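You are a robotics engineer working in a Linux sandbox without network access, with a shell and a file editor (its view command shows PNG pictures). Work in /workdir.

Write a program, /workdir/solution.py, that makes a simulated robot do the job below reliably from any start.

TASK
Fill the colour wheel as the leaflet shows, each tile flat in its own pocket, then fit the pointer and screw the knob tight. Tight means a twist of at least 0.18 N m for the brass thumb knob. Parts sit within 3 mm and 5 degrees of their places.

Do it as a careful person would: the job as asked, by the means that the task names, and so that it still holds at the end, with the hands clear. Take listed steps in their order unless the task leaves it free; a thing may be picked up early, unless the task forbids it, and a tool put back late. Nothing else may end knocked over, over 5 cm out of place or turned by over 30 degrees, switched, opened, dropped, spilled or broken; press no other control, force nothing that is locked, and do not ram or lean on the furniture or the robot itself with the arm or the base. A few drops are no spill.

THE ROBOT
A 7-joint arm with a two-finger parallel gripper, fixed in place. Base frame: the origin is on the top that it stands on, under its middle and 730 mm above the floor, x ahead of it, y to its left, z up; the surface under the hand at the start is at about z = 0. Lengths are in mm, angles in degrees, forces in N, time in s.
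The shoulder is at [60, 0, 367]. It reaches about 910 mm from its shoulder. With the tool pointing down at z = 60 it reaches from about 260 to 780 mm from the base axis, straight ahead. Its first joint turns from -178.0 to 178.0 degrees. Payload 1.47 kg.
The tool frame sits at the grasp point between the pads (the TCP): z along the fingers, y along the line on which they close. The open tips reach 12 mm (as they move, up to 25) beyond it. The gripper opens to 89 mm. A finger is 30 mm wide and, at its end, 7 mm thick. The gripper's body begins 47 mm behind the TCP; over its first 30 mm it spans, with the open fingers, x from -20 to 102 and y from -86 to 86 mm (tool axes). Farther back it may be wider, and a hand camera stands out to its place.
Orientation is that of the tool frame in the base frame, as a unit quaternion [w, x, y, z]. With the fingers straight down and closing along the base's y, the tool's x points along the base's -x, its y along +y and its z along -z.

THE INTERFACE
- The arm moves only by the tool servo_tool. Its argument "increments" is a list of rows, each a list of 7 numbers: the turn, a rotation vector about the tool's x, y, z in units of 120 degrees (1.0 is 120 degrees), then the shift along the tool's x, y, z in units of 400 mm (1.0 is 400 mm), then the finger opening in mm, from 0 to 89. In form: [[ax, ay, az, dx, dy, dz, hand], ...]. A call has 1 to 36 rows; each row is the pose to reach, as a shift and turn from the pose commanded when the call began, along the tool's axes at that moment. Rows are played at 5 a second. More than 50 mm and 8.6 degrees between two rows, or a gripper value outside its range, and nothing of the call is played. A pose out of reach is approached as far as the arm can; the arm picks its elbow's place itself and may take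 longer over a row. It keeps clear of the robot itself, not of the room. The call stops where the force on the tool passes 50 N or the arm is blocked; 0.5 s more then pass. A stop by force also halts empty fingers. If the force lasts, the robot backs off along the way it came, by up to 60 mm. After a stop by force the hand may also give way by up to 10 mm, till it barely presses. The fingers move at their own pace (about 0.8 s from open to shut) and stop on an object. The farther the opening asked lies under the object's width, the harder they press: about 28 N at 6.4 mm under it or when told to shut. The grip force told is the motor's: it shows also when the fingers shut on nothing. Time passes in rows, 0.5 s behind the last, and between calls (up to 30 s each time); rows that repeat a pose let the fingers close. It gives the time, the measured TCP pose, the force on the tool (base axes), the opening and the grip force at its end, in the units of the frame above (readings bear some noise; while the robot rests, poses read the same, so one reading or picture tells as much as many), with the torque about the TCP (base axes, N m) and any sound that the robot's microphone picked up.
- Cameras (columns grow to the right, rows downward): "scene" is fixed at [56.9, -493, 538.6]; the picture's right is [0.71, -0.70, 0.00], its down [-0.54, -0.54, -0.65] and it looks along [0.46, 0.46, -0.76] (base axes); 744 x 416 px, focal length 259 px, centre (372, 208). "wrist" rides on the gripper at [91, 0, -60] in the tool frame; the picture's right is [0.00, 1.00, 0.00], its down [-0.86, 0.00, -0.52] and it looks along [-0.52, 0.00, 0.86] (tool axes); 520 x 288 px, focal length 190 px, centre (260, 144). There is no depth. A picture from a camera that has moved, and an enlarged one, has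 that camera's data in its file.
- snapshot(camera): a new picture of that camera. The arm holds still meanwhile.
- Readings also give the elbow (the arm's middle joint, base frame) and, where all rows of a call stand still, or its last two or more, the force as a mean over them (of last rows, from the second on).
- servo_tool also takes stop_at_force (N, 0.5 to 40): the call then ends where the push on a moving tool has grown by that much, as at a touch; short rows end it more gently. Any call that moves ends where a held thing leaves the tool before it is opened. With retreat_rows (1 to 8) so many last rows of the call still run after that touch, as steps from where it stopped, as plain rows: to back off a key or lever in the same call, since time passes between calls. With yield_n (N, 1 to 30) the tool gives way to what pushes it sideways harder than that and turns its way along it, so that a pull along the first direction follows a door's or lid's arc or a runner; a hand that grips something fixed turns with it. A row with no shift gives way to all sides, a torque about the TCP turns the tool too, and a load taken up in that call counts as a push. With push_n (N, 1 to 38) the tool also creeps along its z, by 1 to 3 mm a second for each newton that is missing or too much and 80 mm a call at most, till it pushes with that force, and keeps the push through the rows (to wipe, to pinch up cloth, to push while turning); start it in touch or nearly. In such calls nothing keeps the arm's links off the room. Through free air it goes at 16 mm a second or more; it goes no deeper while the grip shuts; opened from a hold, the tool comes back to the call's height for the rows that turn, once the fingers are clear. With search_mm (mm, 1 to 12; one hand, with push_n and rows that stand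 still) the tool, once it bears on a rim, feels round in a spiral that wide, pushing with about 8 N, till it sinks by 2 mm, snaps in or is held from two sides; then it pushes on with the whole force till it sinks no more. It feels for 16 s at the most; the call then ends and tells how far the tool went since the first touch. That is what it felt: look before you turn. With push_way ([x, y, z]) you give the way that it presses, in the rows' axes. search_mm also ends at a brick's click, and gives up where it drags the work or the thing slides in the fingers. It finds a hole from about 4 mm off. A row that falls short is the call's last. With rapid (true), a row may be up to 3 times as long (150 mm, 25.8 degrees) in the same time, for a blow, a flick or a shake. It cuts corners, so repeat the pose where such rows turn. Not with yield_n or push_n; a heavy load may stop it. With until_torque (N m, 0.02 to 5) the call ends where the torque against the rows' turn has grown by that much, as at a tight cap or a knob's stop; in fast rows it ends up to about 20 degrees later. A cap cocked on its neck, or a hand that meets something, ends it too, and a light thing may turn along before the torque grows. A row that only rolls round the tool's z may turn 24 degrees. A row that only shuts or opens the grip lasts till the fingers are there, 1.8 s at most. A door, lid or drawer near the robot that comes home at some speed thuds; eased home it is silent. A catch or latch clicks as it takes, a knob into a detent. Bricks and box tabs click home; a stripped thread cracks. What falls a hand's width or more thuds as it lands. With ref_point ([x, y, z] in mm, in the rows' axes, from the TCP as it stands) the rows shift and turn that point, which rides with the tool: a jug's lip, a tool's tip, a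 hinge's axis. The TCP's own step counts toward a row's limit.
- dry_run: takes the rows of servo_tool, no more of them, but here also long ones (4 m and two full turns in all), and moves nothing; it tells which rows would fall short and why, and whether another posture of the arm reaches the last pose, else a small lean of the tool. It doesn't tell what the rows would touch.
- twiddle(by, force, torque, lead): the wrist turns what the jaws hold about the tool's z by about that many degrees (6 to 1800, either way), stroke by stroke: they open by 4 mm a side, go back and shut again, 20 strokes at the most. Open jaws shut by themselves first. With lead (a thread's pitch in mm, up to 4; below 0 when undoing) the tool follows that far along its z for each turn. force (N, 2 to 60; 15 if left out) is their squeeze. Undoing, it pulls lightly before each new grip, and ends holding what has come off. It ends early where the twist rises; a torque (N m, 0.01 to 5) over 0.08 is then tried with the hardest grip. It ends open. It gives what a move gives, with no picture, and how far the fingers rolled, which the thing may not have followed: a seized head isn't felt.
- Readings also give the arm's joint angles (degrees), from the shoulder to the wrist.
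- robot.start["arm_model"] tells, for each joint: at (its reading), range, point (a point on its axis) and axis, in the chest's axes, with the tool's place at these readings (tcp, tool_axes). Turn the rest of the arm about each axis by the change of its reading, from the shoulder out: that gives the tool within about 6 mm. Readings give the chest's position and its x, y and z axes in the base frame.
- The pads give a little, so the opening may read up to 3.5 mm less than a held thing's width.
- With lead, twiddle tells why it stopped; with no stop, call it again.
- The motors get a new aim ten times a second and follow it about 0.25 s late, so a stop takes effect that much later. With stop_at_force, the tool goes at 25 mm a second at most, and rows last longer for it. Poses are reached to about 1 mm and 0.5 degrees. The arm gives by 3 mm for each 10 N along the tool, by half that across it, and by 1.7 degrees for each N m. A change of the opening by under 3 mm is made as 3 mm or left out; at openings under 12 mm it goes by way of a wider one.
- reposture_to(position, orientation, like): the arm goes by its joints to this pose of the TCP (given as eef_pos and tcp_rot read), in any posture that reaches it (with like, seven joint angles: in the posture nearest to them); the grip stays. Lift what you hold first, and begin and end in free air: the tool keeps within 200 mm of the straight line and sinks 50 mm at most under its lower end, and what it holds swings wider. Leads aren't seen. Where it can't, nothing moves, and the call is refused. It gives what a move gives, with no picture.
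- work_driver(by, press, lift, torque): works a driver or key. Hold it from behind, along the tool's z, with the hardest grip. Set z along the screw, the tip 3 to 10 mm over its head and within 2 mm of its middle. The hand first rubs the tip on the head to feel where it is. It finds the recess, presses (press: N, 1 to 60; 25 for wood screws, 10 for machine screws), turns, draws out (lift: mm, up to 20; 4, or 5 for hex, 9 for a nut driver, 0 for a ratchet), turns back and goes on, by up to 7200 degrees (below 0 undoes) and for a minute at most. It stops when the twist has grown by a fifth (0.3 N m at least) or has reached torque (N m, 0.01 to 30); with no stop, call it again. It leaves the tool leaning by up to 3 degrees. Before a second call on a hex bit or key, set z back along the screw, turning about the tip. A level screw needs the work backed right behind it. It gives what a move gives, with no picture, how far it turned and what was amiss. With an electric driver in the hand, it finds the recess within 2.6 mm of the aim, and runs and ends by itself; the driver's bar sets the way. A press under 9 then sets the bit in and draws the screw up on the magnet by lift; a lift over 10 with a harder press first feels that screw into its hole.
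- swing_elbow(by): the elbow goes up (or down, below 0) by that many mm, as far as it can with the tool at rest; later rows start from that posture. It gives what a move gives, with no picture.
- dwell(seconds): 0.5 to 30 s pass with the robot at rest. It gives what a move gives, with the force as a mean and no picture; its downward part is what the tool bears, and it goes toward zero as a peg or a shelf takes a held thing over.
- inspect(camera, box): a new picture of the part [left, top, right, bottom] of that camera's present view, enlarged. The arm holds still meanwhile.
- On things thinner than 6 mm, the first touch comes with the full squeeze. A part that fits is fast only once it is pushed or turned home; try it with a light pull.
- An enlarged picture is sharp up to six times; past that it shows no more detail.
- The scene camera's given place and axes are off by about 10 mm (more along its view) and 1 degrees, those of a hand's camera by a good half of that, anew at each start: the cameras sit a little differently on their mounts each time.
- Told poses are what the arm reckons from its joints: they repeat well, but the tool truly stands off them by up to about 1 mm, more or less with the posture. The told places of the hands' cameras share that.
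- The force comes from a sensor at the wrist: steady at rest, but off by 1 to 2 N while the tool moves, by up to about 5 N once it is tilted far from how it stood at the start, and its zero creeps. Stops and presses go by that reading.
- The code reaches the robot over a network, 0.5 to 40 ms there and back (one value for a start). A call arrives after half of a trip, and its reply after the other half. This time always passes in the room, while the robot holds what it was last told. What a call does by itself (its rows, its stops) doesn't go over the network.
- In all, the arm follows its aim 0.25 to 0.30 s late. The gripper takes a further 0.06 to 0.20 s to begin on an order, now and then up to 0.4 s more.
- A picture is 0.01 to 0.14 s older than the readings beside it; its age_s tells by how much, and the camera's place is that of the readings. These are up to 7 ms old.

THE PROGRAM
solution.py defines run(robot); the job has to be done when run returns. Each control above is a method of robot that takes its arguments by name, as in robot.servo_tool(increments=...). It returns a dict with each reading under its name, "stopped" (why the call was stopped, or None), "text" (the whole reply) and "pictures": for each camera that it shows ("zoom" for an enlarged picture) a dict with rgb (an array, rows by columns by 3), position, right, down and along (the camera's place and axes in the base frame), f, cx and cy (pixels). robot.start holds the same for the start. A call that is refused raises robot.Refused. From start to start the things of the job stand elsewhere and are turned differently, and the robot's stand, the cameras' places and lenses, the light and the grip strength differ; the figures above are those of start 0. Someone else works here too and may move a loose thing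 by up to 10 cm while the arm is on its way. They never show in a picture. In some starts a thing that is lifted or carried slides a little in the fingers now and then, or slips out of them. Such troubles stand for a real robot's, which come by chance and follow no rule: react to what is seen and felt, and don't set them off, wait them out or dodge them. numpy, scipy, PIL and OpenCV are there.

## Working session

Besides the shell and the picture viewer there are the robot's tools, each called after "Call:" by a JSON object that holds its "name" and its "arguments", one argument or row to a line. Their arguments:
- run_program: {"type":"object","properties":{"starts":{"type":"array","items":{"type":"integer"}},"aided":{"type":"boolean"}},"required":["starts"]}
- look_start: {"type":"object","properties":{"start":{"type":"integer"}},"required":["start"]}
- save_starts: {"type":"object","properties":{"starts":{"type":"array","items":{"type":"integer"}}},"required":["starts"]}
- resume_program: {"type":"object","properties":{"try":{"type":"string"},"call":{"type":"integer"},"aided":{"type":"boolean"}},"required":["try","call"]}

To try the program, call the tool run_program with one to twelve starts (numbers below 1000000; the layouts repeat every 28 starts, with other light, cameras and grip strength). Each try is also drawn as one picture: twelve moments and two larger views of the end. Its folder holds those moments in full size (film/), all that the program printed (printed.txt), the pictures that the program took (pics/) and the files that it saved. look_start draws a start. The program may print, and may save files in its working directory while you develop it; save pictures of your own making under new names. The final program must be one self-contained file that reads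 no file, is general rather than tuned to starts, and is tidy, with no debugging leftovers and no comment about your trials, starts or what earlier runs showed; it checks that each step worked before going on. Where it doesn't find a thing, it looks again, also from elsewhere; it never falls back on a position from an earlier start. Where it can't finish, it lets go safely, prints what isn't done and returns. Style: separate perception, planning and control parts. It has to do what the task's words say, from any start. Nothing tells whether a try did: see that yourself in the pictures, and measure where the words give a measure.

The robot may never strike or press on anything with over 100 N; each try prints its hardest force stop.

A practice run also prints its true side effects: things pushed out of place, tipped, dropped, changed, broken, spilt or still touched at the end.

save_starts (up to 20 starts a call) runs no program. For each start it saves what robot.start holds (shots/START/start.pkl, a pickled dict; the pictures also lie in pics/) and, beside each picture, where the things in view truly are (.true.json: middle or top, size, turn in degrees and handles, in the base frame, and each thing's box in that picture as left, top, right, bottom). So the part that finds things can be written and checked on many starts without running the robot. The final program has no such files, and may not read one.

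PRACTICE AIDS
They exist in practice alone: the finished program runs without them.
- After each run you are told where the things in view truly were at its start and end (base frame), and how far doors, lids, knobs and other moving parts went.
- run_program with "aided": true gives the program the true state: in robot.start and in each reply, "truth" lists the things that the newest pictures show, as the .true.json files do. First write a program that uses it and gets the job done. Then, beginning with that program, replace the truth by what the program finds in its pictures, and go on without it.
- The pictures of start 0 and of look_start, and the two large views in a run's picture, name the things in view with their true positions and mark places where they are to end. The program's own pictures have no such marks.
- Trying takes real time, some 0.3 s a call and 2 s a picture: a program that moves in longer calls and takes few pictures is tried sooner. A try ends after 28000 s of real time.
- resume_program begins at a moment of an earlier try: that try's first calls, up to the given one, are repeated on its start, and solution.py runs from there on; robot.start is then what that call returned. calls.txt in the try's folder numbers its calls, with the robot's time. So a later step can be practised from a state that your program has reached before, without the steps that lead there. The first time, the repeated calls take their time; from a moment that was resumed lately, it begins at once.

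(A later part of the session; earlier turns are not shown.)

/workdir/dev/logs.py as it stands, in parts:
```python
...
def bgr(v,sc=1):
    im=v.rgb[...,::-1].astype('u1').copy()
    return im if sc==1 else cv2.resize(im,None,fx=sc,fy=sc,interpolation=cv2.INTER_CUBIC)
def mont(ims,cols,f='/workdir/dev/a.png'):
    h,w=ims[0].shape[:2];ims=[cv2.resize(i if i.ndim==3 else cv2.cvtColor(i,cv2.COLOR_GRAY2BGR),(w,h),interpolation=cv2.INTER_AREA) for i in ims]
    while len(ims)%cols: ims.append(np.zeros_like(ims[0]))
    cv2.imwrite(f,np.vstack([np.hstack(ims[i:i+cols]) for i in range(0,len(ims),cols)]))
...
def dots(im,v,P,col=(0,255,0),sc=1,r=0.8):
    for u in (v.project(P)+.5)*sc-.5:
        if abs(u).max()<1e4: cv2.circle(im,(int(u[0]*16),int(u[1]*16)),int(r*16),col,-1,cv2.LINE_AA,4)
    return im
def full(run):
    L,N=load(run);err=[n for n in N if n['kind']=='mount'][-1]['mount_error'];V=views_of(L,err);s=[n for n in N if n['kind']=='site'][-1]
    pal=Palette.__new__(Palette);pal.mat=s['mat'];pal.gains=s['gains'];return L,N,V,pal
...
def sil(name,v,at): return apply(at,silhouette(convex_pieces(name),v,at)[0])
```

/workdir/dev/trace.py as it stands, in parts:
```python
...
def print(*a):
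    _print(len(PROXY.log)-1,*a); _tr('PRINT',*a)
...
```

Call:
{"name": "run_program", "arguments": {
  "starts": [3,8,15,6,12,24]
}}

```text
start 3: the program ran to its end; ended at 144 s after 75 calls; force stops 0; side effects: cw blue green is still touched; picture: runs/019_start3/film.png
truly, at the start (base frame, mm): colour wheel base middle [310.0, 255.0, 51.0], turned -90.0 degrees; yellow tile middle [117.0, 301.0, 20.0], turned -152.0 degrees; yellow orange tile middle [390.0, -28.0, 25.0], turned -65.0 degrees; orange tile middle [105.0, 525.0, 13.0], turned 36.0 degrees; red orange tile middle [355.0, 640.0, 25.0], turned -90.0 degrees; red tile middle [271.0, 450.0, 25.0], turned -88.0 degrees; red violet tile middle [271.0, 62.0, 25.0], turned -76.0 degrees; violet tile middle [214.0, 681.0, 25.0], turned 99.0 degrees; blue violet tile middle [393.0, 718.0, 19.0], turned -173.0 degrees; blue tile middle [271.0, 590.0, 25.0], turned -107.0 degrees; blue green tile middle [432.0, -196.0, 21.0], turned 8.0 degrees; green tile middle [188.0, -131.0, 25.0], turned -99.0 degrees; yellow green tile middle [283.0, -164.0, 25.0], turned -66.0 degrees; yellow tint tile middle [477.0, -24.0, 25.0], turned -73.0 degrees; orange tint tile middle [350.0, 450.0, 25.0], turned -103.0 degrees; red tint tile middle [184.0, -35.0, 25.0], turned -90.0 degrees
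truly, at the end (base frame, mm): colour wheel base middle [310.0, 255.0, 51.0], turned -90.0 degrees; yellow tile middle [117.0, 301.0, 20.0], turned -152.0 degrees; yellow orange tile middle [390.0, -28.0, 25.0], turned -65.0 degrees; orange tile middle [105.0, 525.0, 13.0], turned 36.0 degrees; red orange tile middle [355.0, 640.0, 25.0], turned -90.0 degrees; red tile middle [271.0, 450.0, 25.0], turned -88.0 degrees; red violet tile middle [271.0, 62.0, 25.0], turned -76.0 degrees; violet tile middle [214.0, 681.0, 25.0], turned 99.0 degrees; blue violet tile middle [393.0, 718.0, 19.0], turned -173.0 degrees; blue tile middle [271.0, 590.0, 25.0], turned -107.0 degrees; blue green tile middle [311.0, 304.0, 274.0], turned 3.0 degrees; green tile middle [188.0, -131.0, 25.0], turned -99.0 degrees; yellow green tile middle [283.0, -164.0, 25.0], turned -66.0 degrees; orange tint tile middle [350.0, 450.0, 25.0], turned -103.0 degrees; red tint tile middle [184.0, -35.0, 25.0], turned -90.0 degrees; violet tint tile middle [350.0, 545.0, 25.0], turned -91.0 degrees
68 setback: a move ended early: fell short
69 setback: a move ended early: fell short
70 setback: a move ended early: fell short
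71 setback: a move ended early: fell short
72 setback: a move ended early: fell short
73 setback: a move ended early: fell short
74 setback: a move ended early: fell short
75 setback: a move ended early: fell short
75 Traceback (most recent call last):
  File "solution.py", line 2007, in run
    try: _run(p)
         ~~~~^^^
  File "solution.py", line 1967, in run
    job.persist(job.fit,name)
    ~~~~~~~~~~~^^^^^^^^^^^^^^
  File "solution.py", line 1864, in persist
    raise Setback("too many setbacks")
<run_path>.Setback: too many setbacks

75 calls 76 real 150 cpu 34

start 8: the program ran to its end; ended at 647 s after 325 calls; force stops 0; side effects: none; picture: runs/019_start8/film.png
truly, at the start (base frame, mm): colour wheel base middle [358.0, -78.0, 51.0], turned -135.0 degrees; yellow tile middle [556.0, 308.0, 25.0], turned -137.0 degrees; yellow orange tile middle [145.0, -311.0, 25.0], turned -105.0 degrees; orange tile middle [464.0, 329.0, 13.0], turned -101.0 degrees; red orange tile middle [717.0, 239.0, 13.0], turned 137.0 degrees; red tile middle [468.0, 87.0, 25.0], turned -134.0 degrees; red violet tile middle [193.0, -187.0, 25.0], turned -121.0 degrees; violet tile middle [370.0, 194.0, 22.0], turned -150.0 degrees; blue violet tile middle [615.0, 228.0, 25.0], turned 131.0 degrees; blue tile middle [537.0, 155.0, 25.0], turned -121.0 degrees; blue green tile middle [14.0, -369.0, 22.0], turned 134.0 degrees; green tile middle [-2.0, -264.0, 25.0], turned -145.0 degrees; yellow green tile middle [105.0, -426.0, 25.0], turned 94.0 degrees; yellow tint tile middle [243.0, -436.0, 25.0], turned -24.0 degrees; orange tint tile middle [524.0, 30.0, 25.0], turned -148.0 degrees; red tint tile middle [63.0, -193.0, 25.0], turned -135.0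 degrees
truly, at the end (base frame, mm): colour wheel base middle [355.0, -83.0, 51.0], turned -135.0 degrees; yellow tile middle [556.0, 308.0, 25.0], turned -137.0 degrees; yellow orange tile middle [145.0, -311.0, 25.0], turned -105.0 degrees; orange tile middle [464.0, 329.0, 13.0], turned -101.0 degrees; red orange tile middle [717.0, 239.0, 13.0], turned 137.0 degrees; red tile middle [468.0, 87.0, 25.0], turned -134.0 degrees; red violet tile middle [193.0, -187.0, 25.0], turned -121.0 degrees; violet tile middle [370.0, 195.0, 22.0], turned -149.0 degrees; blue violet tile middle [615.0, 228.0, 25.0], turned 131.0 degrees; blue tile middle [537.0, 155.0, 25.0], turned -121.0 degrees; blue green tile middle [14.0, -369.0, 21.0], turned 134.0 degrees; green tile middle [454.0, -56.0, 47.0], turned -75.0 degrees; yellow green tile middle [105.0, -426.0, 25.0], turned 94.0 degrees; yellow tint tile middle [243.0, -436.0, 25.0], turned -24.0 degrees; orange tint tile middle [524.0, 30.0, 25.0], turned -148.0 degrees; red tint tile middle [63.0, -193.0, 25.0], turned -135.0 degrees
54 setback: the blue tint is no longer where it was
103 setback: a move ended early: fell short
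136 setback: the pointer is not in sight
167 setback: the pointer is not in sight
198 setback: the pointer is not in sight
231 setback: the pointer is not in sight
262 setback: the pointer is not in sight
294 setback: the pointer is not in sight
325 setback: the pointer is not in sight
325 Traceback (most recent call last):
  File "solution.py", line 2007, in run
    try: _run(p)
         ~~~~^^^
  File "solution.py", line 1967, in run
    job.persist(job.fit,name)
    ~~~~~~~~~~~^^^^^^^^^^^^^^
  File "solution.py", line 1864, in persist
    raise Setback("too many setbacks")
<run_path>.Setback: too many setbacks

325 calls 326 real 730 cpu 110

start 15: the program ran to its end; ended at 620 s after 308 calls; force stops 0; side effects: none; picture: runs/019_start15/film.png
truly, at the start (base frame, mm): colour wheel base middle [435.0, -4.0, 51.0], turned -135.0 degrees; yellow tile middle [482.0, 222.0, 25.0], turned -55.0 degrees; yellow orange tile middle [295.0, -336.0, 25.0], turned -171.0 degrees; orange tile middle [566.0, 425.0, 13.0], turned 76.0 degrees; red orange tile middle [699.0, 201.0, 25.0], turned 33.0 degrees; red tile middle [545.0, 162.0, 25.0], turned -134.0 degrees; red violet tile middle [239.0, -259.0, 25.0], turned -178.0 degrees; violet tile middle [361.0, 212.0, 18.0], turned 88.0 degrees; blue violet tile middle [680.0, 297.0, 25.0], turned -132.0 degrees; blue tile middle [613.0, 230.0, 25.0], turned -121.0 degrees; blue green tile middle [139.0, -349.0, 21.0], turned -156.0 degrees; yellow green tile middle [204.0, -409.0, 21.0], turned -39.0 degrees; yellow tint tile middle [199.0, -178.0, 25.0], turned -148.0 degrees; orange tint tile middle [628.0, 123.0, 25.0], turned -112.0 degrees; red tint tile middle [301.0, 150.0,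 13.0], turned 98.0 degrees; violet tint tile middle [793.0, 326.0, 13.0], turned 123.0 degrees
truly, at the end (base frame, mm): colour wheel base middle [426.0, -4.0, 51.0], turned -135.0 degrees; yellow tile middle [482.0, 222.0, 25.0], turned -55.0 degrees; yellow orange tile middle [295.0, -336.0, 25.0], turned -171.0 degrees; orange tile middle [566.0, 425.0, 13.0], turned 76.0 degrees; red orange tile middle [699.0, 201.0, 25.0], turned 33.0 degrees; red tile middle [545.0, 162.0, 25.0], turned -134.0 degrees; red violet tile middle [328.0, 23.0, 47.0], turned 75.0 degrees; violet tile middle [361.0, 212.0, 18.0], turned 89.0 degrees; blue violet tile middle [680.0, 297.0, 25.0], turned -132.0 degrees; blue tile middle [613.0, 230.0, 25.0], turned -121.0 degrees; blue green tile middle [139.0, -349.0, 21.0], turned -156.0 degrees; green tile middle [75.0, -190.0, 25.0], turned -145.0 degrees; yellow green tile middle [204.0, -409.0, 21.0], turned -40.0 degrees; yellow tint tile middle [199.0, -178.0, 25.0], turned -148.0 degrees; orange tint tile middle [414.0, -49.0, 47.0], turned 165.0 degrees; red tint tile middle [301.0, 150.0, 13.0], turned 98.0 degrees
102 setback: a move ended early: fell short
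132 setback: the pointer is not in sight
165 setback: the pointer is not in sight
193 setback: the pointer is not in sight
221 setback: the pointer is not in sight
249 setback: the pointer is not in sight
280 setback: the pointer is not in sight
308 setback: the pointer is not in sight
308 Traceback (most recent call last):
  File "solution.py", line 2007, in run
    try: _run(p)
         ~~~~^^^
  File "solution.py", line 1967, in run
    job.persist(job.fit,name)
    ~~~~~~~~~~~^^^^^^^^^^^^^^
  File "solution.py", line 1864, in persist
    raise Setback("too many setbacks")
<run_path>.Setback: too many setbacks

308 calls 309 real 674 cpu 119

start 6: the program ran to its end; ended at 489 s after 200 calls; force stops 0; side effects: none; picture: runs/019_start6/film.png
truly, at the start (base frame, mm): colour wheel base middle [310.0, 255.0, 51.0], turned -90.0 degrees; yellow tile middle [103.0, 665.0, 18.0], turned -151.0 degrees; yellow orange tile middle [407.0, 19.0, 25.0], turned 30.0 degrees; orange tile middle [155.0, 574.0, 25.0], turned -64.0 degrees; red orange tile middle [262.0, 739.0, 13.0], turned 36.0 degrees; red tile middle [271.0, 450.0, 25.0], turned -88.0 degrees; red violet tile middle [271.0, 62.0, 25.0], turned -76.0 degrees; violet tile middle [125.0, 249.0, 21.0], turned 79.0 degrees; blue violet tile middle [364.0, 707.0, 21.0], turned -17.0 degrees; blue tile middle [271.0, 547.0, 25.0], turned -76.0 degrees; blue green tile middle [271.0, -131.0, 25.0], turned -98.0 degrees; green tile middle [188.0, -131.0, 25.0], turned -99.0 degrees; yellow green tile middle [365.0, -142.0, 25.0], turned 2.0 degrees; yellow tint tile middle [266.0, -35.0, 25.0], turned -103.0 degrees; orange tint tile middle [350.0, 450.0, 25.0], turned -103.0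 degrees; red tint tile middle [184.0, -35.0, 25.0], turned -90.0 degrees
truly, at the end (base frame, mm): colour wheel base middle [313.0, 248.0, 51.0], turned -92.0 degrees; yellow tile middle [102.0, 665.0, 18.0], turned -151.0 degrees; yellow orange tile middle [407.0, 19.0, 25.0], turned 30.0 degrees; orange tile middle [155.0, 574.0, 25.0], turned -64.0 degrees; red orange tile middle [262.0, 739.0, 13.0], turned 36.0 degrees; red tile middle [271.0, 450.0, 25.0], turned -88.0 degrees; red violet tile middle [223.0, 201.0, 47.0], turned 118.0 degrees; violet tile middle [123.0, 249.0, 21.0], turned 82.0 degrees; blue violet tile middle [364.0, 709.0, 20.0], turned -14.0 degrees; blue tile middle [271.0, 547.0, 25.0], turned -76.0 degrees; blue green tile middle [271.0, -131.0, 25.0], turned -98.0 degrees; green tile middle [188.0, -131.0, 25.0], turned -99.0 degrees; yellow green tile middle [365.0, -142.0, 25.0], turned 2.0 degrees; yellow tint tile middle [266.0, -35.0, 25.0], turned -103.0 degrees; orange tint tile middle [334.0, 207.0, 47.0], turned -152.0 degrees; red tint tile middle [184.0, -35.0, 25.0], turned -90.0 degrees
200 calls 201 real 611 cpu 29

start 12: the program ran to its end; ended at 581 s after 284 calls; force stops 0; side effects: none; picture: runs/019_start12/film.png
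truly, at the start (base frame, mm): colour wheel base middle [310.0, 255.0, 51.0], turned -90.0 degrees; yellow tile middle [103.0, 346.0, 13.0], turned 27.0 degrees; yellow orange tile middle [456.0, -118.0, 25.0], turned -117.0 degrees; orange tile middle [91.0, 598.0, 13.0], turned -67.0 degrees; red orange tile middle [305.0, 732.0, 13.0], turned -70.0 degrees; red tile middle [271.0, 450.0, 25.0], turned -88.0 degrees; red violet tile middle [271.0, 62.0, 25.0], turned -76.0 degrees; violet tile middle [88.0, 475.0, 13.0], turned -178.0 degrees; blue violet tile middle [271.0, 641.0, 25.0], turned -87.0 degrees; blue tile middle [271.0, 547.0, 25.0], turned -76.0 degrees; blue green tile middle [368.0, -159.0, 25.0], turned -64.0 degrees; green tile middle [188.0, -131.0, 25.0], turned -99.0 degrees; yellow green tile middle [363.0, -49.0, 25.0], turned -149.0 degrees; yellow tint tile middle [266.0, -35.0, 25.0], turned -103.0 degrees; orange tint tile middle [350.0, 450.0, 25.0], turned -103.0 degrees; red tint tile middle [184.0, -35.0, 25.0], turned -90.0 degrees
truly, at the end (base frame, mm): colour wheel base middle [306.0, 249.0, 51.0], turned -90.0 degrees; yellow tile middle [103.0, 346.0, 13.0], turned 27.0 degrees; yellow orange tile middle [456.0, -118.0, 25.0], turned -117.0 degrees; orange tile middle [91.0, 598.0, 13.0], turned -67.0 degrees; red orange tile middle [305.0, 732.0, 13.0], turned -70.0 degrees; red tile middle [271.0, 450.0, 25.0], turned -88.0 degrees; red violet tile middle [218.0, 199.0, 47.0], turned 120.0 degrees; violet tile middle [88.0, 475.0, 13.0], turned -178.0 degrees; blue violet tile middle [271.0, 641.0, 25.0], turned -87.0 degrees; blue tile middle [271.0, 547.0, 25.0], turned -76.0 degrees; blue green tile middle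 [368.0, -159.0, 25.0], turned -64.0 degrees; green tile middle [188.0, -131.0, 25.0], turned -99.0 degrees; yellow green tile middle [363.0, -49.0, 25.0], turned -149.0 degrees; yellow tint tile middle [266.0, -35.0, 25.0], turned -103.0 degrees; orange tint tile middle [329.0, 208.0, 47.0], turned -150.0 degrees; red tint tile middle [184.0, -35.0, 25.0], turned -90.0 degrees
106 setback: the pointer does not sit right
137 setback: the pointer is not in sight
148 setback: the outline of the pointer is unclear
180 setback: the pointer is not in sight
206 setback: the pointer is not in sight
232 setback: the pointer is not in sight
258 setback: the pointer is not in sight
284 setback: the pointer is not in sight
284 Traceback (most recent call last):
  File "solution.py", line 2007, in run
    try: _run(p)
         ~~~~^^^
  File "solution.py", line 1967, in run
    job.persist(job.fit,name)
    ~~~~~~~~~~~^^^^^^^^^^^^^^
  File "solution.py", line 1864, in persist
    raise Setback("too many setbacks")
<run_path>.Setback: too many setbacks

284 calls 285 real 618 cpu 97

start 24: the program ran to its end; ended at 645 s after 319 calls; force stops 0; side effects: cw knob is still touched; picture: runs/019_start24/film.png
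truly, at the start (base frame, mm): colour wheel base middle [310.0, 255.0, 51.0], turned -90.0 degrees; yellow tile middle [124.0, 339.0, 21.0], turned 90.0 degrees; yellow orange tile middle [425.0, -86.0, 25.0], turned -95.0 degrees; orange tile middle [193.0, 605.0, 25.0], turned 9.0 degrees; red orange tile middle [344.0, 575.0, 25.0], turned -94.0 degrees; red tile middle [271.0, 450.0, 25.0], turned -88.0 degrees; red violet tile middle [271.0, 62.0, 25.0], turned -76.0 degrees; violet tile middle [88.0, 528.0, 13.0], turned 52.0 degrees; blue violet tile middle [271.0, 641.0, 25.0], turned -87.0 degrees; blue tile middle [271.0, 547.0, 25.0], turned -76.0 degrees; blue green tile middle [271.0, -131.0, 25.0], turned -98.0 degrees; green tile middle [188.0, -131.0, 25.0], turned -99.0 degrees; yellow green tile middle [356.0, -118.0, 25.0], turned 83.0 degrees; yellow tint tile middle [266.0, -35.0, 25.0], turned -103.0 degrees; orange tint tile middle [350.0, 450.0, 25.0], turned -103.0 degrees; red tint tile middle [184.0, -35.0, 25.0], turned -90.0 degrees
truly, at the end (base frame, mm): colour wheel base middle [310.0, 201.0, 51.0], turned 170.0 degrees; yellow tile middle [119.0, 342.0, 19.0], turned 90.0 degrees; yellow orange tile middle [425.0, -86.0, 25.0], turned -95.0 degrees; orange tile middle [193.0, 605.0, 25.0], turned 9.0 degrees; red orange tile middle [344.0, 575.0, 25.0], turned -94.0 degrees; red tile middle [271.0, 460.0, 25.0], turned -76.0 degrees; red violet tile middle [275.0, 298.0, 47.0], turned 20.0 degrees; violet tile middle [88.0, 528.0, 13.0], turned 52.0 degrees; blue violet tile middle [271.0, 641.0, 25.0], turned -87.0 degrees; blue tile middle [271.0, 547.0, 25.0], turned -76.0 degrees; blue green tile middle [271.0, -131.0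, 25.0], turned -98.0 degrees; green tile middle [188.0, -131.0, 25.0], turned -99.0 degrees; yellow green tile middle [356.0, -118.0, 25.0], turned 83.0 degrees; yellow tint tile middle [266.0, -35.0, 25.0], turned -103.0 degrees; orange tint tile middle [266.0, 186.0, 47.0], turned 110.0 degrees; red tint tile middle [184.0, -35.0, 25.0], turned -90.0 degrees
154 setback: the wheel has moved
178 setback: the wheel has moved
202 setback: the wheel has moved
226 setback: the wheel has moved
263 setback: the wheel has moved
288 setback: the wheel has moved
313 setback: the wheel has moved
319 setback: no clear way to [302. 194. 135.]
319 Traceback (most recent call last):
  File "solution.py", line 2007, in run
    try: _run(p)
         ~~~~^^^
  File "solution.py", line 1967, in run
    job.persist(job.fit,name)
    ~~~~~~~~~~~^^^^^^^^^^^^^^
  File "solution.py", line 1864, in persist
    raise Setback("too many setbacks")
<run_path>.Setback: too many setbacks

319 calls 320 real 971 cpu 52
```

```bash
cd /workdir/runs; f(){ awk -v a=$2 -v b=$3 '$1>=a && $1<=b' 019_start$1/trace.txt | cut -c1-260 | sed 's/  */ /g'; }; echo 6; f 6 85 400 | grep -v " wheel \[.*\] 0\.[0-9]*$"; echo 24; f 24 112 180;  echo 12; f 12 95 108; echo 8; f 8 96 106
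```

```text
6
86 t184 held 1 [ 0.39 0.05 0.06 -0. 0.19 0.05] 0.92
88 t188 touch pointer [ 0.09 0.12 16.96 0.03 0.03 0.13] 23.90
90 t207 search 20.50
93 t211 let go
98 t216 seated pointer [-1.3 0.17 -0. 0.31 -0.44 -3.07] 0.82
106 t232 measure knob 3 [478.22 29.3 11.69] yaw -6.76 tilt 0.34 0.94
106 t232 grip knob pitch 0.00 [ 4. 419. 40. -21. -0. 0.] [ 45. 355. 106. -12. -0. 0.]
108 t238 pre [-1.03 0.08 -0.36 -0.04 -0. 3.94] 1.00
112 t246 held 1 [-1.22 0.51 -0.06 -0.06 -0.36 0.56] 0.81
117 t253 weigh -0.64 [314.8 249.7 124.3]
118 t253 held 1 [ 0.2 -0.07 0.13 0.13 0.66 0.57] 0.92
120 t256 touch knob [-0.01 -0.49 10.6 -0.2 0.13 0.1 ] 28.00
122 t261 search 4.80
125 t269 weigh -3.51 [313.7 249.7 107.8]
130 t275 let go
136 t286 seated pointer [-1.15 -0.74 -0.29 -0.16 -0.27 -2.78] 0.85
136 t286 before wheel [312.92 248.28] -2.28 knob 5.61 0.83
138 t340 twiddle False [312.8 248.4 105.5] 0.23 None ['fingers rolled: 900.0']
141 t344 let go
147 t353 seated pointer [-0.62 -0.88 -0.44 0.02 -0.15 -2.82] 0.81
147 t353 before wheel [312.9 248.12] -2.27 knob 3.15 0.89
149 t407 twiddle False [312.4 248.4 105.8] 0.36 None ['fingers rolled: 900.0']
152 t410 let go
158 t420 seated pointer [-0.54 -0.93 -0.37 -0.09 0.12 -2.85] 0.80
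158 t420 before wheel [312.71 248.16] -2.39 knob 0.70 0.78
160 t439 twiddle True [313.2 247.8 110.1] 0.11 the twist at the wrist rose to the torque asked for ['fingers rolled: 139.0']
163 t442 let go
169 t452 seated pointer [-0.81 -0.64 -0.28 -0.04 0.03 -3.04] 0.83
169 t452 end wheel [312.68 248.03] -2.23 knob 0.55 0.83
171 t455 weigh -0.40 [312.5 248.2 108.4]
172 t456 undo None 1.79 [-2.8 -2.8 10. ] -0.05
173 t457 undo None 4.10 [-2.3 -2.5 9. ] -0.01
174 t458 undo None 5.64 [-3.3 -2.9 11.1] -0.11
175 t459 undo None 7.89 [-3.6 -3.6 13.8] -0.10
176 t460 undo None 9.74 [-2.9 -3. 10.3] -0.10
177 t461 undo None 11.85 [-3.5 -1.1 10.4] -0.08
178 t463 undo None 13.70 [-2.9 -2.5 10.9] -0.09
179 t464 undo None 15.91 [-2.7 -2.7 11.2] -0.09
180 t464 seated pointer [-0.54 -0.75 -0.02 -0.11 0.13 -2.94] 0.91
180 t464 undone wheel [312.28 247.81] -2.29 knob 0.53 0.93
181 t465 redo None 13.70 [-2.6 -3.1 10.3] -0.04 None
182 t466 redo None 10.98 [-2.7 -3.2 11.6] -0.03 None
183 t468 redo None 8.61 [-2.9 -3.4 11.9] 0.05 None
184 t469 redo None 6.25 [-3.2 -3. 11.7] 0.07 None
185 t470 redo None 4.10 [-3.3 -3.9 14.4] 0.20 None
186 t472 redo None 1.54 [-3. -3.3 11.9] 0.20 None
187 t473 redo None -1.02 [-2.1 -3.6 11.7] 0.20 None
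188 t474 redo None -3.38 [-2.2 -3.9 12. ] 0.20 None
189 t476 redo None -6.06 [-0.7 -4.8 11.6] 0.14 None
190 t477 redo None -8.89 [-0.8 -2.8 10.7] 0.07 None
191 t478 redo None -11.30 [-0.6 -2.9 10.8] 0.06 None
192 t480 redo None -13.78 [-1.6 -4.1 13.9] 0.03 None
193 t481 redo None -16.16 [-0.8 -3.3 10.4] 0.03 None
194 t482 redo None -18.87 [-3.1 -3.2 11.1] 0.12 None
195 t482 seated pointer [-1.84 -0.56 -0.2 -0.41 0.26 -3.13] 0.86
195 t482 redone wheel [312.61 247.96] -2.37 knob 0.16 0.91
200 t489 let go
200 t489 PRINT calls 201 real 611 cpu 29
24
118 t240 measure knob 4 [429.32 416.17 12.14] yaw -4.49 tilt 1.55 0.93
118 t240 grip knob pitch 0.00 [ 48. 556. 41. -3. -0. 0.] [ 45. 363. 106. 5. -0. -0.]
120 t246 pre [-0.29 -0.37 -0.4 0.02 -0.02 0.84] 1.00
124 t254 held 1 [ 0.29 0.51 -0.01 0.03 -0.03 -0.5 ] 0.13
124 t254 wheel [-0.14 -0.32 0.09 0.09 -0.01 0.06] 0.93
129 t260 weigh -0.85 [316.7 255.8 124.3]
130 t260 held 1 [-0.06 0.16 0.01 -0.04 0.03 -0.4 ] 0.06
130 t260 wheel [-0.7 -0.02 0.44 -0.03 -0.14 -0.02] 0.90
132 t263 touch knob [-0.32 0.59 12.3 -0.12 -0.12 0.02] 27.60
134 t274 search 3.70
137 t282 weigh -1.12 [312.4 255.4 115.4]
141 t289 weigh -1.02 [312.4 255.1 122.6]
142 t289 held 1 [-0.77 -0.92 0.04 -0.03 0.02 -0.31] 0.48
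142 t289 wheel [-2.31 0.4 0.17 -0.01 -0.17 0. ] 0.93
144 t293 touch knob [-0.05 -0.74 9.27 -0.02 -0.23 0.47] 27.60
146 t304 search 4.10
149 t312 weigh -1.98 [318.6 260.2 105.9]
153 t319 weigh -0.89 [318.2 259.6 122.9]
154 t319 held 1 [ 0.24 -0.16 -0. 0.02 -0.02 0.6 ] 0.53
154 t319 wheel [ 6.5 -1.08 0.3 -0.09 -0.11 0.87] 0.29
154 t319 PRINT setback: the wheel has moved
156 t321 held 1 [-0.78 -1.05 0.04 -0.05 0.04 -0.79] 0.39
156 t321 wheel [ 6.67 -0.85 0.91 -0.09 -0.23 0.61] 0.23
158 t325 wheel [ 0.01 -0. 0. 0. 0. -0. ] 0.88
160 t328 held 1 [-0.88 -1.63 0.04 0.02 -0.02 -0.06] 0.47
160 t328 wheel [-0.86 0.38 0.15 0.07 -0.16 0.13] 0.90
165 t333 weigh -0.89 [327.2 253.9 124.2]
166 t333 held 1 [-0.17 0.05 -0.01 0.09 -0.08 0.32] 0.38
166 t333 wheel [ 0.34 -0.06 0.24 0. -0.14 -0.01] 0.84
168 t337 touch knob [-0.53 -1.03 10.3 0.02 -0.06 0.48] 27.60
170 t357 search 22.20
173 t365 weigh -0.94 [334.3 260.9 95.5]
177 t372 weigh -1.12 [333.9 260.9 123.6]
178 t372 held 1 [-1.57 -1.71 0.08 -0.06 0.05 0.51] 0.12
178 t372 wheel [ 3.77 -1.07 1.01 -0.04 -0.02 -0.93] 0.14
178 t372 PRINT setback: the wheel has moved
180 t374 held 1 [-2.86 -3. 0.14 -0.14 0.12 0.09] 0.26
180 t374 wheel [ 3.75 -1.64 1.26 0.01 -0.03 0.21] 0.12
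12
96 t186 touch pointer [-0.15 0.24 16.46 -0.02 0.04 0.02] 24.00
98 t205 search 25.60
101 t209 let go
102 t209 wheel [-1.62 -1.12 0.12 -0.11 0.15 -0.8 ] 0.23
104 t211 wheel [ 0.02 0. 0. 0. -0. 0.02] 0.88
106 t214 wheel [ 0.24 0.59 -0.41 -0.05 0.04 -0.01] 0.93
106 t214 seated pointer [-0.14 0.85 -0.08 0.19 -0.87 4.15] 0.89
106 t214 PRINT setback: the pointer does not sit right
8
97 t187 held 1 [ 0.27 0.03 0.05 -0. -0. -0.02] 0.90
97 t187 wheel [-0.28 0.16 0.25 -0.06 0.09 -0.01] 0.98
99 t192 touch pointer [ 0.06 -0.02 17.13 -0.04 -0.03 -0.02] 24.00
101 t211 search 21.20
103 t214 PRINT setback: a move ended early: fell short
```

```bash
cd /workdir/dev; awk '$1>=40' ../runs/019_start3/trace.txt | cut -c1-150 | head -22; cat > t33.py <<'E'
from logs import *
L,N,V,pal=full('019_start3')
for c in range(64,72):
    n,k,r=L[c]
    if 'eef_pos' in r: print(c,n,r['eef_pos'],r['joint angles'],np.array(k['increments'][-1])*[120,120,120,400,400,400,1] if 'increments' in k else '',r['stopped'])
L,N,V,pal=full('019_start6');print(L[171][2]['text']);print([k for k in L[190][2]])
L,N,V,pal=full('019_start24');ims=[]
for c in (120,124,130,142,166,178):
    v=V[c];im=bgr(v)
    for n in N:
        if n['call']==c and n['kind'] in('held','pre'): dots(im,v,sil('knob',v,n['pose']),(0,0,255),1,0.6)
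    ims.append(im)
mont(ims,3)
E
python t33.py
```

```text
63 t118 measure blue green 2 [ 431.85 -198.4     6.25] yaw 99.51 tilt 23.96 0.86
63 t118  grip blue green pitch 0.00 [-30. 429.  39.  29.  21.  12.] [ 54. 430.  70. -64.  -0.   0.]
65 t129  pre [ 0.12  0.62  0.16  0.29  0.21 -0.05] 0.99
68 t138 PRINT setback: a move ended early: fell short
69 t139 PRINT setback: a move ended early: fell short
70 t140 PRINT setback: a move ended early: fell short
71 t141 PRINT setback: a move ended early: fell short
72 t142 PRINT setback: a move ended early: fell short
73 t142 PRINT setback: a move ended early: fell short
74 t143 PRINT setback: a move ended early: fell short
75 t144 PRINT setback: a move ended early: fell short
75 t144 PRINT Traceback (most recent call last):
  File "solution.py", line 2007, in run
    try: _run(p)
         ~~~~^^^
  File "solution.py", line 1967, in run
    job.persist(job.fit,name)
    ~~~~~~~~~~~^^^^^^^^^^^^^^
  File "solution.py", line 1864, in persist
    raise Setback("too many setbacks")
<run_path>.Setback: too many setbacks
75 t144 PRINT calls 76 real 150 cpu 34
64 servo_tool [432.2, -229.5, 75.5] [-15.8, 68.8, -46.6, 83.0, -118.6, -77.3, 100.3] [  -8.4   -58.89 -101.1    58.08  -54.61   64.93   36.  ] None
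66 servo_tool [431.5, -213.2, 39.1] [-14.6, 71.2, -44.5, 84.9, -116.5, -73.3, 98.9] [-0.24 -0.26  0.   -0.47 -0.25 39.82 36.  ] None
67 servo_tool [431.5, -213.4, 39.2] [-14.6, 71.2, -44.6, 84.9, -116.5, -73.3, 98.9] [ 0.  0.  0.  0.  0. -0.  0.] None
68 servo_tool [316.9, 315.9, 141.7] [102.8, 90.6, -93.2, 115.7, -90.5, -94.6, 175.1] [ -23.49    2.89    8.76 -132.75 -552.54  136.48    0.  ] None
69 servo_tool [311.1, 306.3, 232.2] [104.4, 78.8, -100.3, 115.2, -104.6, -94.8, 175.2] [  -0.35    1.52    0.    -13.05   13.7  -158.1     0.  ] None
70 servo_tool [309.3, 303.4, 254.6] [104.9, 75.6, -101.9, 114.9, -107.7, -94.8, 175.4] [  0.02   0.34   0.    -3.59   5.16 -67.78   0.  ] None
71 servo_tool [309.3, 300.9, 264.8] [104.7, 74.7, -102.9, 114.4, -108.8, -95.5, 174.8] [ -0.43   0.37  -0.    -1.7    1.91 -45.41   0.  ] None
time_s: 454.6
eef_pos: [312.5, 248.2, 108.4]
tcp_rot: [-0.001, 0.466, 0.885, 0.0]
wrist_force: [0.5, 0.3, -0.3]
mean force: [0.44, 0.3, -0.4]
wrist_torque: [0.01, 0.01, 0.02]
opening: 27.6
grasp_force: 22.3
joint angles: [65.0, 7.7, -19.1, 152.9, 7.6, 20.0, -85.4]
elbow: [113.1, 73.1, 651.0]
chest position: [-0.1, -0.0, 367.1]
chest axes: [[1.0, 0.0, 0.0], [0.0, 1.0, 0.0], [0.0, 0.0, 1.0]]
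['stopped', 'text', 'time_s', 'eef_pos', 'tcp_rot', 'wrist_force', 'wrist_torque', 'opening', 'grasp_force', 'joint angles', 'elbow', "joints allow a turn about the tool's z of", 'chest position', 'chest axes', 'pictures']
```

View /workdir/dev/a.png

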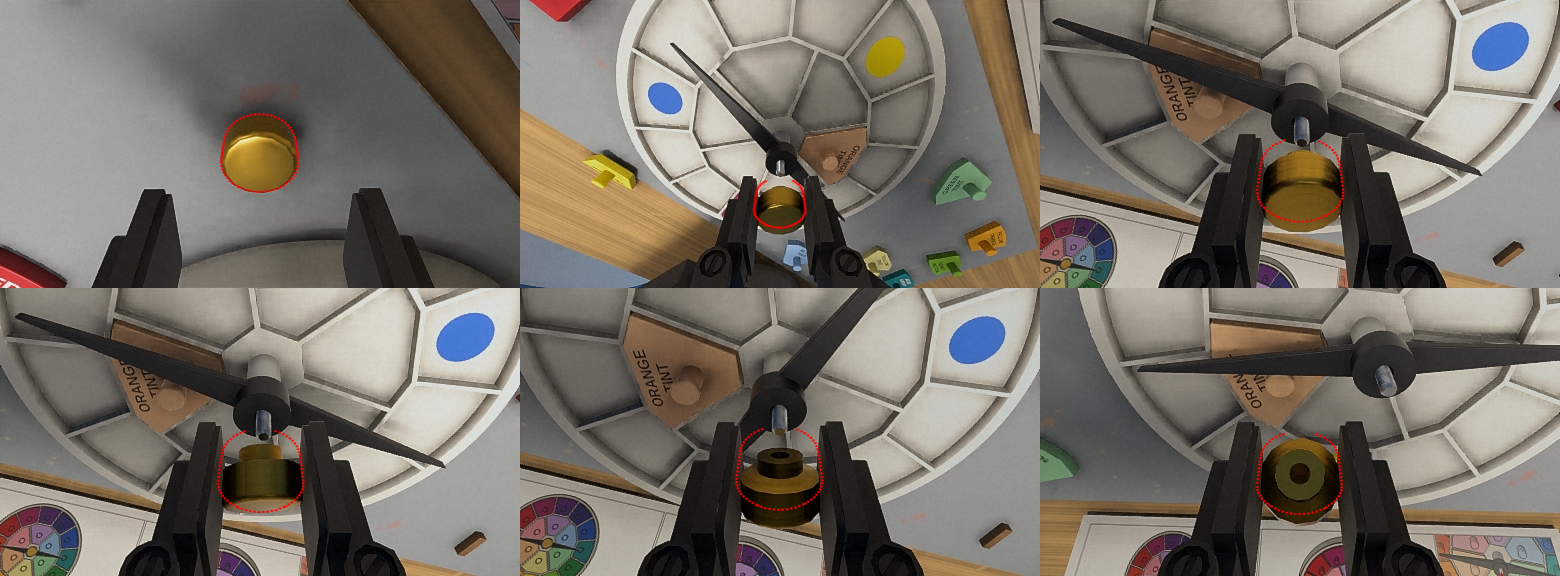

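```bash
cd /workdir; ls; ls dev dev/src runs | head -120; wc -l dev/src/*; cat dev/src/00_head* dev/src/10_* dev/src/20_*
```

```text
dev
pics
runs
shots
solution.py
start0
dev:
a.png
b.png
build.py
cols.pkl
e1.py
e2.py
ed.py
ef.py
fake.py
g1.py
g2.py
g3.py
g4.py
g5.py
g6.py
g7.py
g8.py
kin0.py
knobs.pkl
leaf.png
logs.py
logshim.py
m0.png
m12.png
m18.png
m24.png
m6.png
mont.py
mos.py
mt.py
rect.py
sol.py
sol_old.py
src
survey_job.py
t1.py
t10.py
t11.py
t12.py
t13.py
t14.py
t15.py
t16.py
t17.py
t18.py
t19.py
t2.py
t20.py
t21.py
t22.py
t23.py
t24.py
t25.py
t26.py
t3.py
t30.py
t31.py
t32.py
t33.py
t34.py
t35.py
t36.py
t4.py
t5.py
t6.py
t7.py
t8.py
t9.py
trace.py
x1.pkl
x2.pkl
x3.pkl
x_ins.py
x_knob.py
x_knob2.py
x_tap.py
xlib.py

dev/src:
00_head.py
10_geometry.py
20_kit.py
30_perception.py
32_wheel.py
34_parts.py
36_close.py
40_planning.py
45_site.py
50_control.py
60_job.py

runs:
002_start1
004_start3
005_start1
006_start3
007_start3
008_start3
009_start3
010_start1
010_start11
010_start12
010_start20
010_start24
010_start6
011_start24
012_start24
013_start24
013_start9
014_start1
014_start11
014_start12
014_start15
014_start20
014_start27
014_start6
014_start8
015_start0
015_start15
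   21 dev/src/00_head.py
  111 dev/src/10_geometry.py
  140 dev/src/20_kit.py
  176 dev/src/30_perception.py
  151 dev/src/32_wheel.py
  211 dev/src/34_parts.py
   83 dev/src/36_close.py
  340 dev/src/40_planning.py
   57 dev/src/45_site.py
  134 dev/src/50_control.py
  460 dev/src/60_job.py
 1884 total
"""Fill the colour wheel as its leaflet shows, fit the pointer and screw the knob tight.

The file has six parts: geometry helpers, the shapes of the kit and of the hand, perception,
planning, control, and the job that ties them together. Lengths are in mm, angles in degrees,
forces in N. A pose is a 4 x 4 matrix, given in the base frame unless its name says otherwise.
"""

import copy
import itertools
from dataclasses import dataclass, replace

import cv2
import numpy as np
from scipy.optimize import linear_sum_assignment
from scipy.spatial.transform import Rotation


class Setback(Exception):
    """A step did not work out; the job looks again and repeats it."""


# ======================================================================================
# Geometry
# ======================================================================================

UP = np.array([0.0, 0.0, 1.0])
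inv = np.linalg.inv
norm = np.linalg.norm


def pose(rotation=np.eye(3), position=(0, 0, 0)):
    matrix = np.eye(4)
    matrix[:3, :3], matrix[:3, 3] = rotation, position
    return matrix


def shift(x=0.0, y=0.0, z=0.0):
    return pose(position=(x, y, z))


def turn(x=0.0, y=0.0, z=0.0):
    """The rotation by the rotation vector (x, y, z)."""
    return pose(cv2.Rodrigues(np.radians([x, y, z]))[0])


def nudge(step):
    """The pose made of a shift, step[:3], and a rotation vector, step[3:]."""
    return shift(*step[:3]) @ turn(*step[3:6])


def difference(start, end):
    """The step for which start @ nudge(step) is end."""
    relative = inv(start) @ end
    return np.r_[relative[:3, 3], Rotation.from_matrix(relative[:3, :3]).as_rotvec(degrees=True)]


def apart(first, second):
    """The distance and the angle between two poses."""
    step = difference(first, second)
    return norm(step[:3]), norm(step[3:])


def apply(matrix, points):
    return np.asarray(points) @ matrix[:3, :3].T + matrix[:3, 3]


def unit(vectors):
    return vectors / np.maximum(norm(vectors, axis=-1, keepdims=True), 1e-9)


def wrap(angle):
    return (angle + 180.0) % 360.0 - 180.0


def bearing(vector):
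    return np.degrees(np.arctan2(vector[1], vector[0]))


def angle_between(first, second):
    return np.degrees(np.arccos(np.clip(np.sum(unit(first) * unit(second), axis=-1), -1, 1)))


def tilt_of(matrix):
    return angle_between(matrix[:3, 2], UP)


def laid_flat(matrix, height):
    """The level pose at this height that has the same place and heading."""
    return shift(*matrix[:2, 3], height) @ turn(z=bearing(matrix[:, 0]))


def ring(radius, z=0.0, count=24, first=0.0, last=None):
    """Points on a circle round the z axis, or on its arc from the bearing first to last."""
    end = first + 360.0 if last is None else last
    angles = np.radians(np.linspace(first, end, count, endpoint=last is not None))
    return np.c_[radius * np.cos(angles), radius * np.sin(angles), np.full(count, float(z))]


def box_corners(xs, ys, zs):
    return np.array(list(itertools.product(xs, ys, zs)), float)


def sample_edges(starts, ends, spacing):
    """Evenly spaced points on straight edges, and the direction of the edge at each."""
    lengths = norm(ends - starts, axis=1)
    reached = np.cumsum(lengths)
    places = np.arange(spacing / 2, reached[-1], spacing)
    index = np.searchsorted(reached, places)
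    directions = unit(ends - starts)[index]
    return ends[index] - directions * (reached[index] - places)[:, None], directions


def sample_outline(corners, spacing):
    return sample_edges(corners, np.roll(corners, -1, axis=0), spacing)


def solve(residuals, start, spread, tolerance, rounds=6):
    """Robust Gauss-Newton fit of parameters that are expected within spread of zero."""
    values, spread = np.array(start, float), np.asarray(spread, float)
    for _ in range(rounds):
        errors = residuals(values)
        slopes = np.array([(residuals(values + 0.01 * axis) - errors) / 0.01
                           for axis in np.eye(len(values))])
        weights = 1 / (tolerance ** 2 + errors ** 2) / max(1.0, len(errors) / 40)
        step = np.linalg.solve((slopes * weights) @ slopes.T + np.diag(spread ** -2),
                               -(slopes * weights) @ errors - values / spread ** 2)
        values += step
        if np.abs(step).max() < 0.01:
            break
    return values


# ======================================================================================
# Shapes of the kit and of the hand
# ======================================================================================

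MAT_TOP = 12.0
MAT_SIZE = (880.0, 350.0)
LEAFLET_SIZE, LEAFLET_LEAN, LEAFLET_FOOT = (420.0, 297.0), 60.0, 7.0

# The wheel's frame lies under its middle, with x towards the yellow dot.
WHEEL_RADIUS, RIM_INSIDE = 135.0, 127.0
POCKET_FLOOR, WALL_TOP, HALF_WALL = 22.0, 28.0, 1.2
RING_APOTHEM, HUB_APOTHEM, DOT_CIRCLE = 76.6, 19.6, 101.0
PILLAR_RADIUS, PILLAR_TOP, STUD_RADIUS, STUD_TOP = 8.0, 53.0, 3.0, 77.0

# A tile's frame lies under its peg, with x pointing away from the wheel's middle.
TILE_PLAY, TILE_THICKNESS, PEG_RADIUS, PEG_TOP = 1.0, 8.0, 7.0, 25.0
HUE_PEG_CIRCLE, TINT_PEG_CIRCLE = 95.5, 45.0

# The frames of the pointer and the knob lie under their bores.
HUB_RADIUS, HUB_HEIGHT, BLADE_LENGTH, BLADE_THICKNESS = 12.0, 12.0, 100.0, 4.0
KNOB_RADIUS, KNOB_HEIGHT, STEM_RADIUS, STEM_HEIGHT = 13.8, 19.0, 7.3, 5.0
THREAD_PITCH = 1.1

# The hues run clockwise from the yellow dot; each tint lies inside its hue.
HUES = ("yellow", "yellow orange", "orange", "red orange", "red", "red violet",
        "violet", "blue violet", "blue", "blue green", "green", "yellow green")
# The tiles in the leaflet's order, with their colours in light that shows the mat as grey 120.
TILE_COLOURS = {
    "blue": (66, 94, 165), "red": (161, 51, 51), "yellow": (214, 195, 42),
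    "green": (45, 94, 53), "violet": (103, 52, 126), "orange": (210, 113, 49),
    "red violet": (138, 43, 89), "red orange": (182, 73, 50), "yellow orange": (172, 121, 30),
    "yellow green": (95, 127, 34), "blue green": (35, 104, 107), "blue violet": (69, 65, 110),
    "blue tint": (125, 148, 180), "red tint": (162, 109, 117), "yellow tint": (189, 176, 120),
    "green tint": (115, 158, 122), "violet tint": (152, 125, 172), "orange tint": (183, 144, 105),
}
PARTS = (*TILE_COLOURS, "pointer", "knob")


def is_tint(name):
    return name.endswith(" tint")


def pocket_turn(name):
    return turn(z=-30.0 * HUES.index(name.removesuffix(" tint")))


def pocket_outline(name, inset=0.0):
    """The corners of a pocket that lies on the wheel's x axis, anticlockwise, drawn in by inset."""
    gap = HALF_WALL + inset

    def on_wall(x, wall_bearing):
        angle = np.radians(wall_bearing)
        return x, x * np.tan(angle) - gap / np.cos(angle), 0.0

    if is_tint(name):
        outer = RING_APOTHEM - gap
        half = np.array([(outer, outer * np.tan(np.radians(15)), 0.0),
                         apply(turn(z=30), (outer, -gap, 0.0)), on_wall(HUB_APOTHEM + inset, 30)])
    else:
        outer = RIM_INSIDE - inset
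        span = 15 - np.degrees(np.arcsin(gap / outer))
        half = np.vstack([ring(outer, 0, 3, span / 5, span), on_wall(RING_APOTHEM + gap, 15)])
    return np.vstack([half[::-1] * (1, -1, 1), half])


def peg_circle(name):
    return TINT_PEG_CIRCLE if is_tint(name) else HUE_PEG_CIRCLE


def seat_of(name):
    """Where a part belongs, in the wheel's frame."""
    if name == "pointer":
        return shift(z=PILLAR_TOP) @ turn(z=90)
    if name == "knob":
        return shift(z=PILLAR_TOP + HUB_HEIGHT)
    return pocket_turn(name) @ shift(peg_circle(name), 0, POCKET_FLOOR)


@dataclass
class Handle:
    """Where the pads pinch a part, and how far above its seat it meets its pocket or the stud."""
    height: float
    width: float
    finger_room: float
    entry: float


def handle_of(name):
    if name == "pointer":
        return Handle(7.5, 2 * HUB_RADIUS, 6.0, STUD_TOP - PILLAR_TOP)
    if name == "knob":
        return Handle(12.0, 2 * KNOB_RADIUS, 8.0, STUD_TOP - PILLAR_TOP - HUB_HEIGHT)
    return Handle(21.0, 2 * PEG_RADIUS, 10.0, WALL_TOP - POCKET_FLOOR)


def prism(outline, bottom, top):
    return np.vstack([outline + (0, 0, bottom), outline + (0, 0, top)])


def convex_pieces(name):
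    """The corners of the convex pieces that make up a part, in its own frame."""
    if name == "pointer":
        half = np.array([(HUB_RADIUS, 6.5, 0), (90, 1.0, 0), (BLADE_LENGTH - 2, 0.3, 0)])
        blade = np.vstack([half * (x, y, 1) for x in (-1, 1) for y in (-1, 1)])
        return [prism(blade, 0, BLADE_THICKNESS), prism(ring(HUB_RADIUS), 0.3, HUB_HEIGHT - 0.3)]
    if name == "knob":
        head = [prism(ring(KNOB_RADIUS), STEM_HEIGHT + 1.5, KNOB_HEIGHT - 1.2),
                prism(ring(KNOB_RADIUS - 1.4), STEM_HEIGHT, KNOB_HEIGHT)]
        return [np.vstack(head), prism(ring(STEM_RADIUS), 0, STEM_HEIGHT)]
    plate = pocket_outline(name, TILE_PLAY) - (peg_circle(name), 0, 0)
    return [prism(plate, 0.3, TILE_THICKNESS - 0.3),
            prism(ring(PEG_RADIUS - 0.3, count=16), TILE_THICKNESS, PEG_TOP - 0.5)]


def finger_tip(opening):
    """How far the finger tips reach beyond the TCP; they swing on 55 mm links."""
    return 25.0 - 0.88 * (55.0 - np.sqrt(55.0 ** 2 - (opening / 2 - 7.0) ** 2))


def finger_boxes(opening):
    """Boxes in the tool frame that enclose what the hand camera sees of the fingers."""
    inner, tip = opening / 2, finger_tip(opening)
    parts = (((-16, 16), (inner - 1.0, inner + 8.5), (tip - 16, tip + 1.5)),
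             ((-16, 16), (inner - 1.0, inner + 14.5), (tip - 50, tip - 12)),
             ((-20, 20), (inner + 2.0, inner + 24.0), (tip - 60, tip - 33)),
             ((-20, 20), (inner + 2.0, inner + 45.0), (tip - 70, tip - 50)))
    return [box_corners(*part) * (1, side, 1) for part in parts for side in (-1, 1)]


def hand_spheres(opening):
    """Spheres (x, y, z, radius) in the tool frame that stand for the hand and its camera."""
    inner, tip = opening / 2, finger_tip(opening)
    half = [(x, inner + 3.5, tip - 3.5, 3.5) for x in (-12, 0, 12)]
    half += [(x, inner + 7, tip - back, 8) for x in (-8, 8) for back in (20, 33)]
    half += [(0, inner + 14, tip - 45, 19), (0, inner + 28, tip - 68, 20),
             (0, 25, -75, 32), (0, 22, -115, 40), (90, 12, -62, 18)]
    middle = [(55, 0, -66, 22), (-35, 0, -108, 30), (0, 0, -160, 50)]
    return np.vstack([half, np.array(half) * (1, -1, 1, 1), middle])
```

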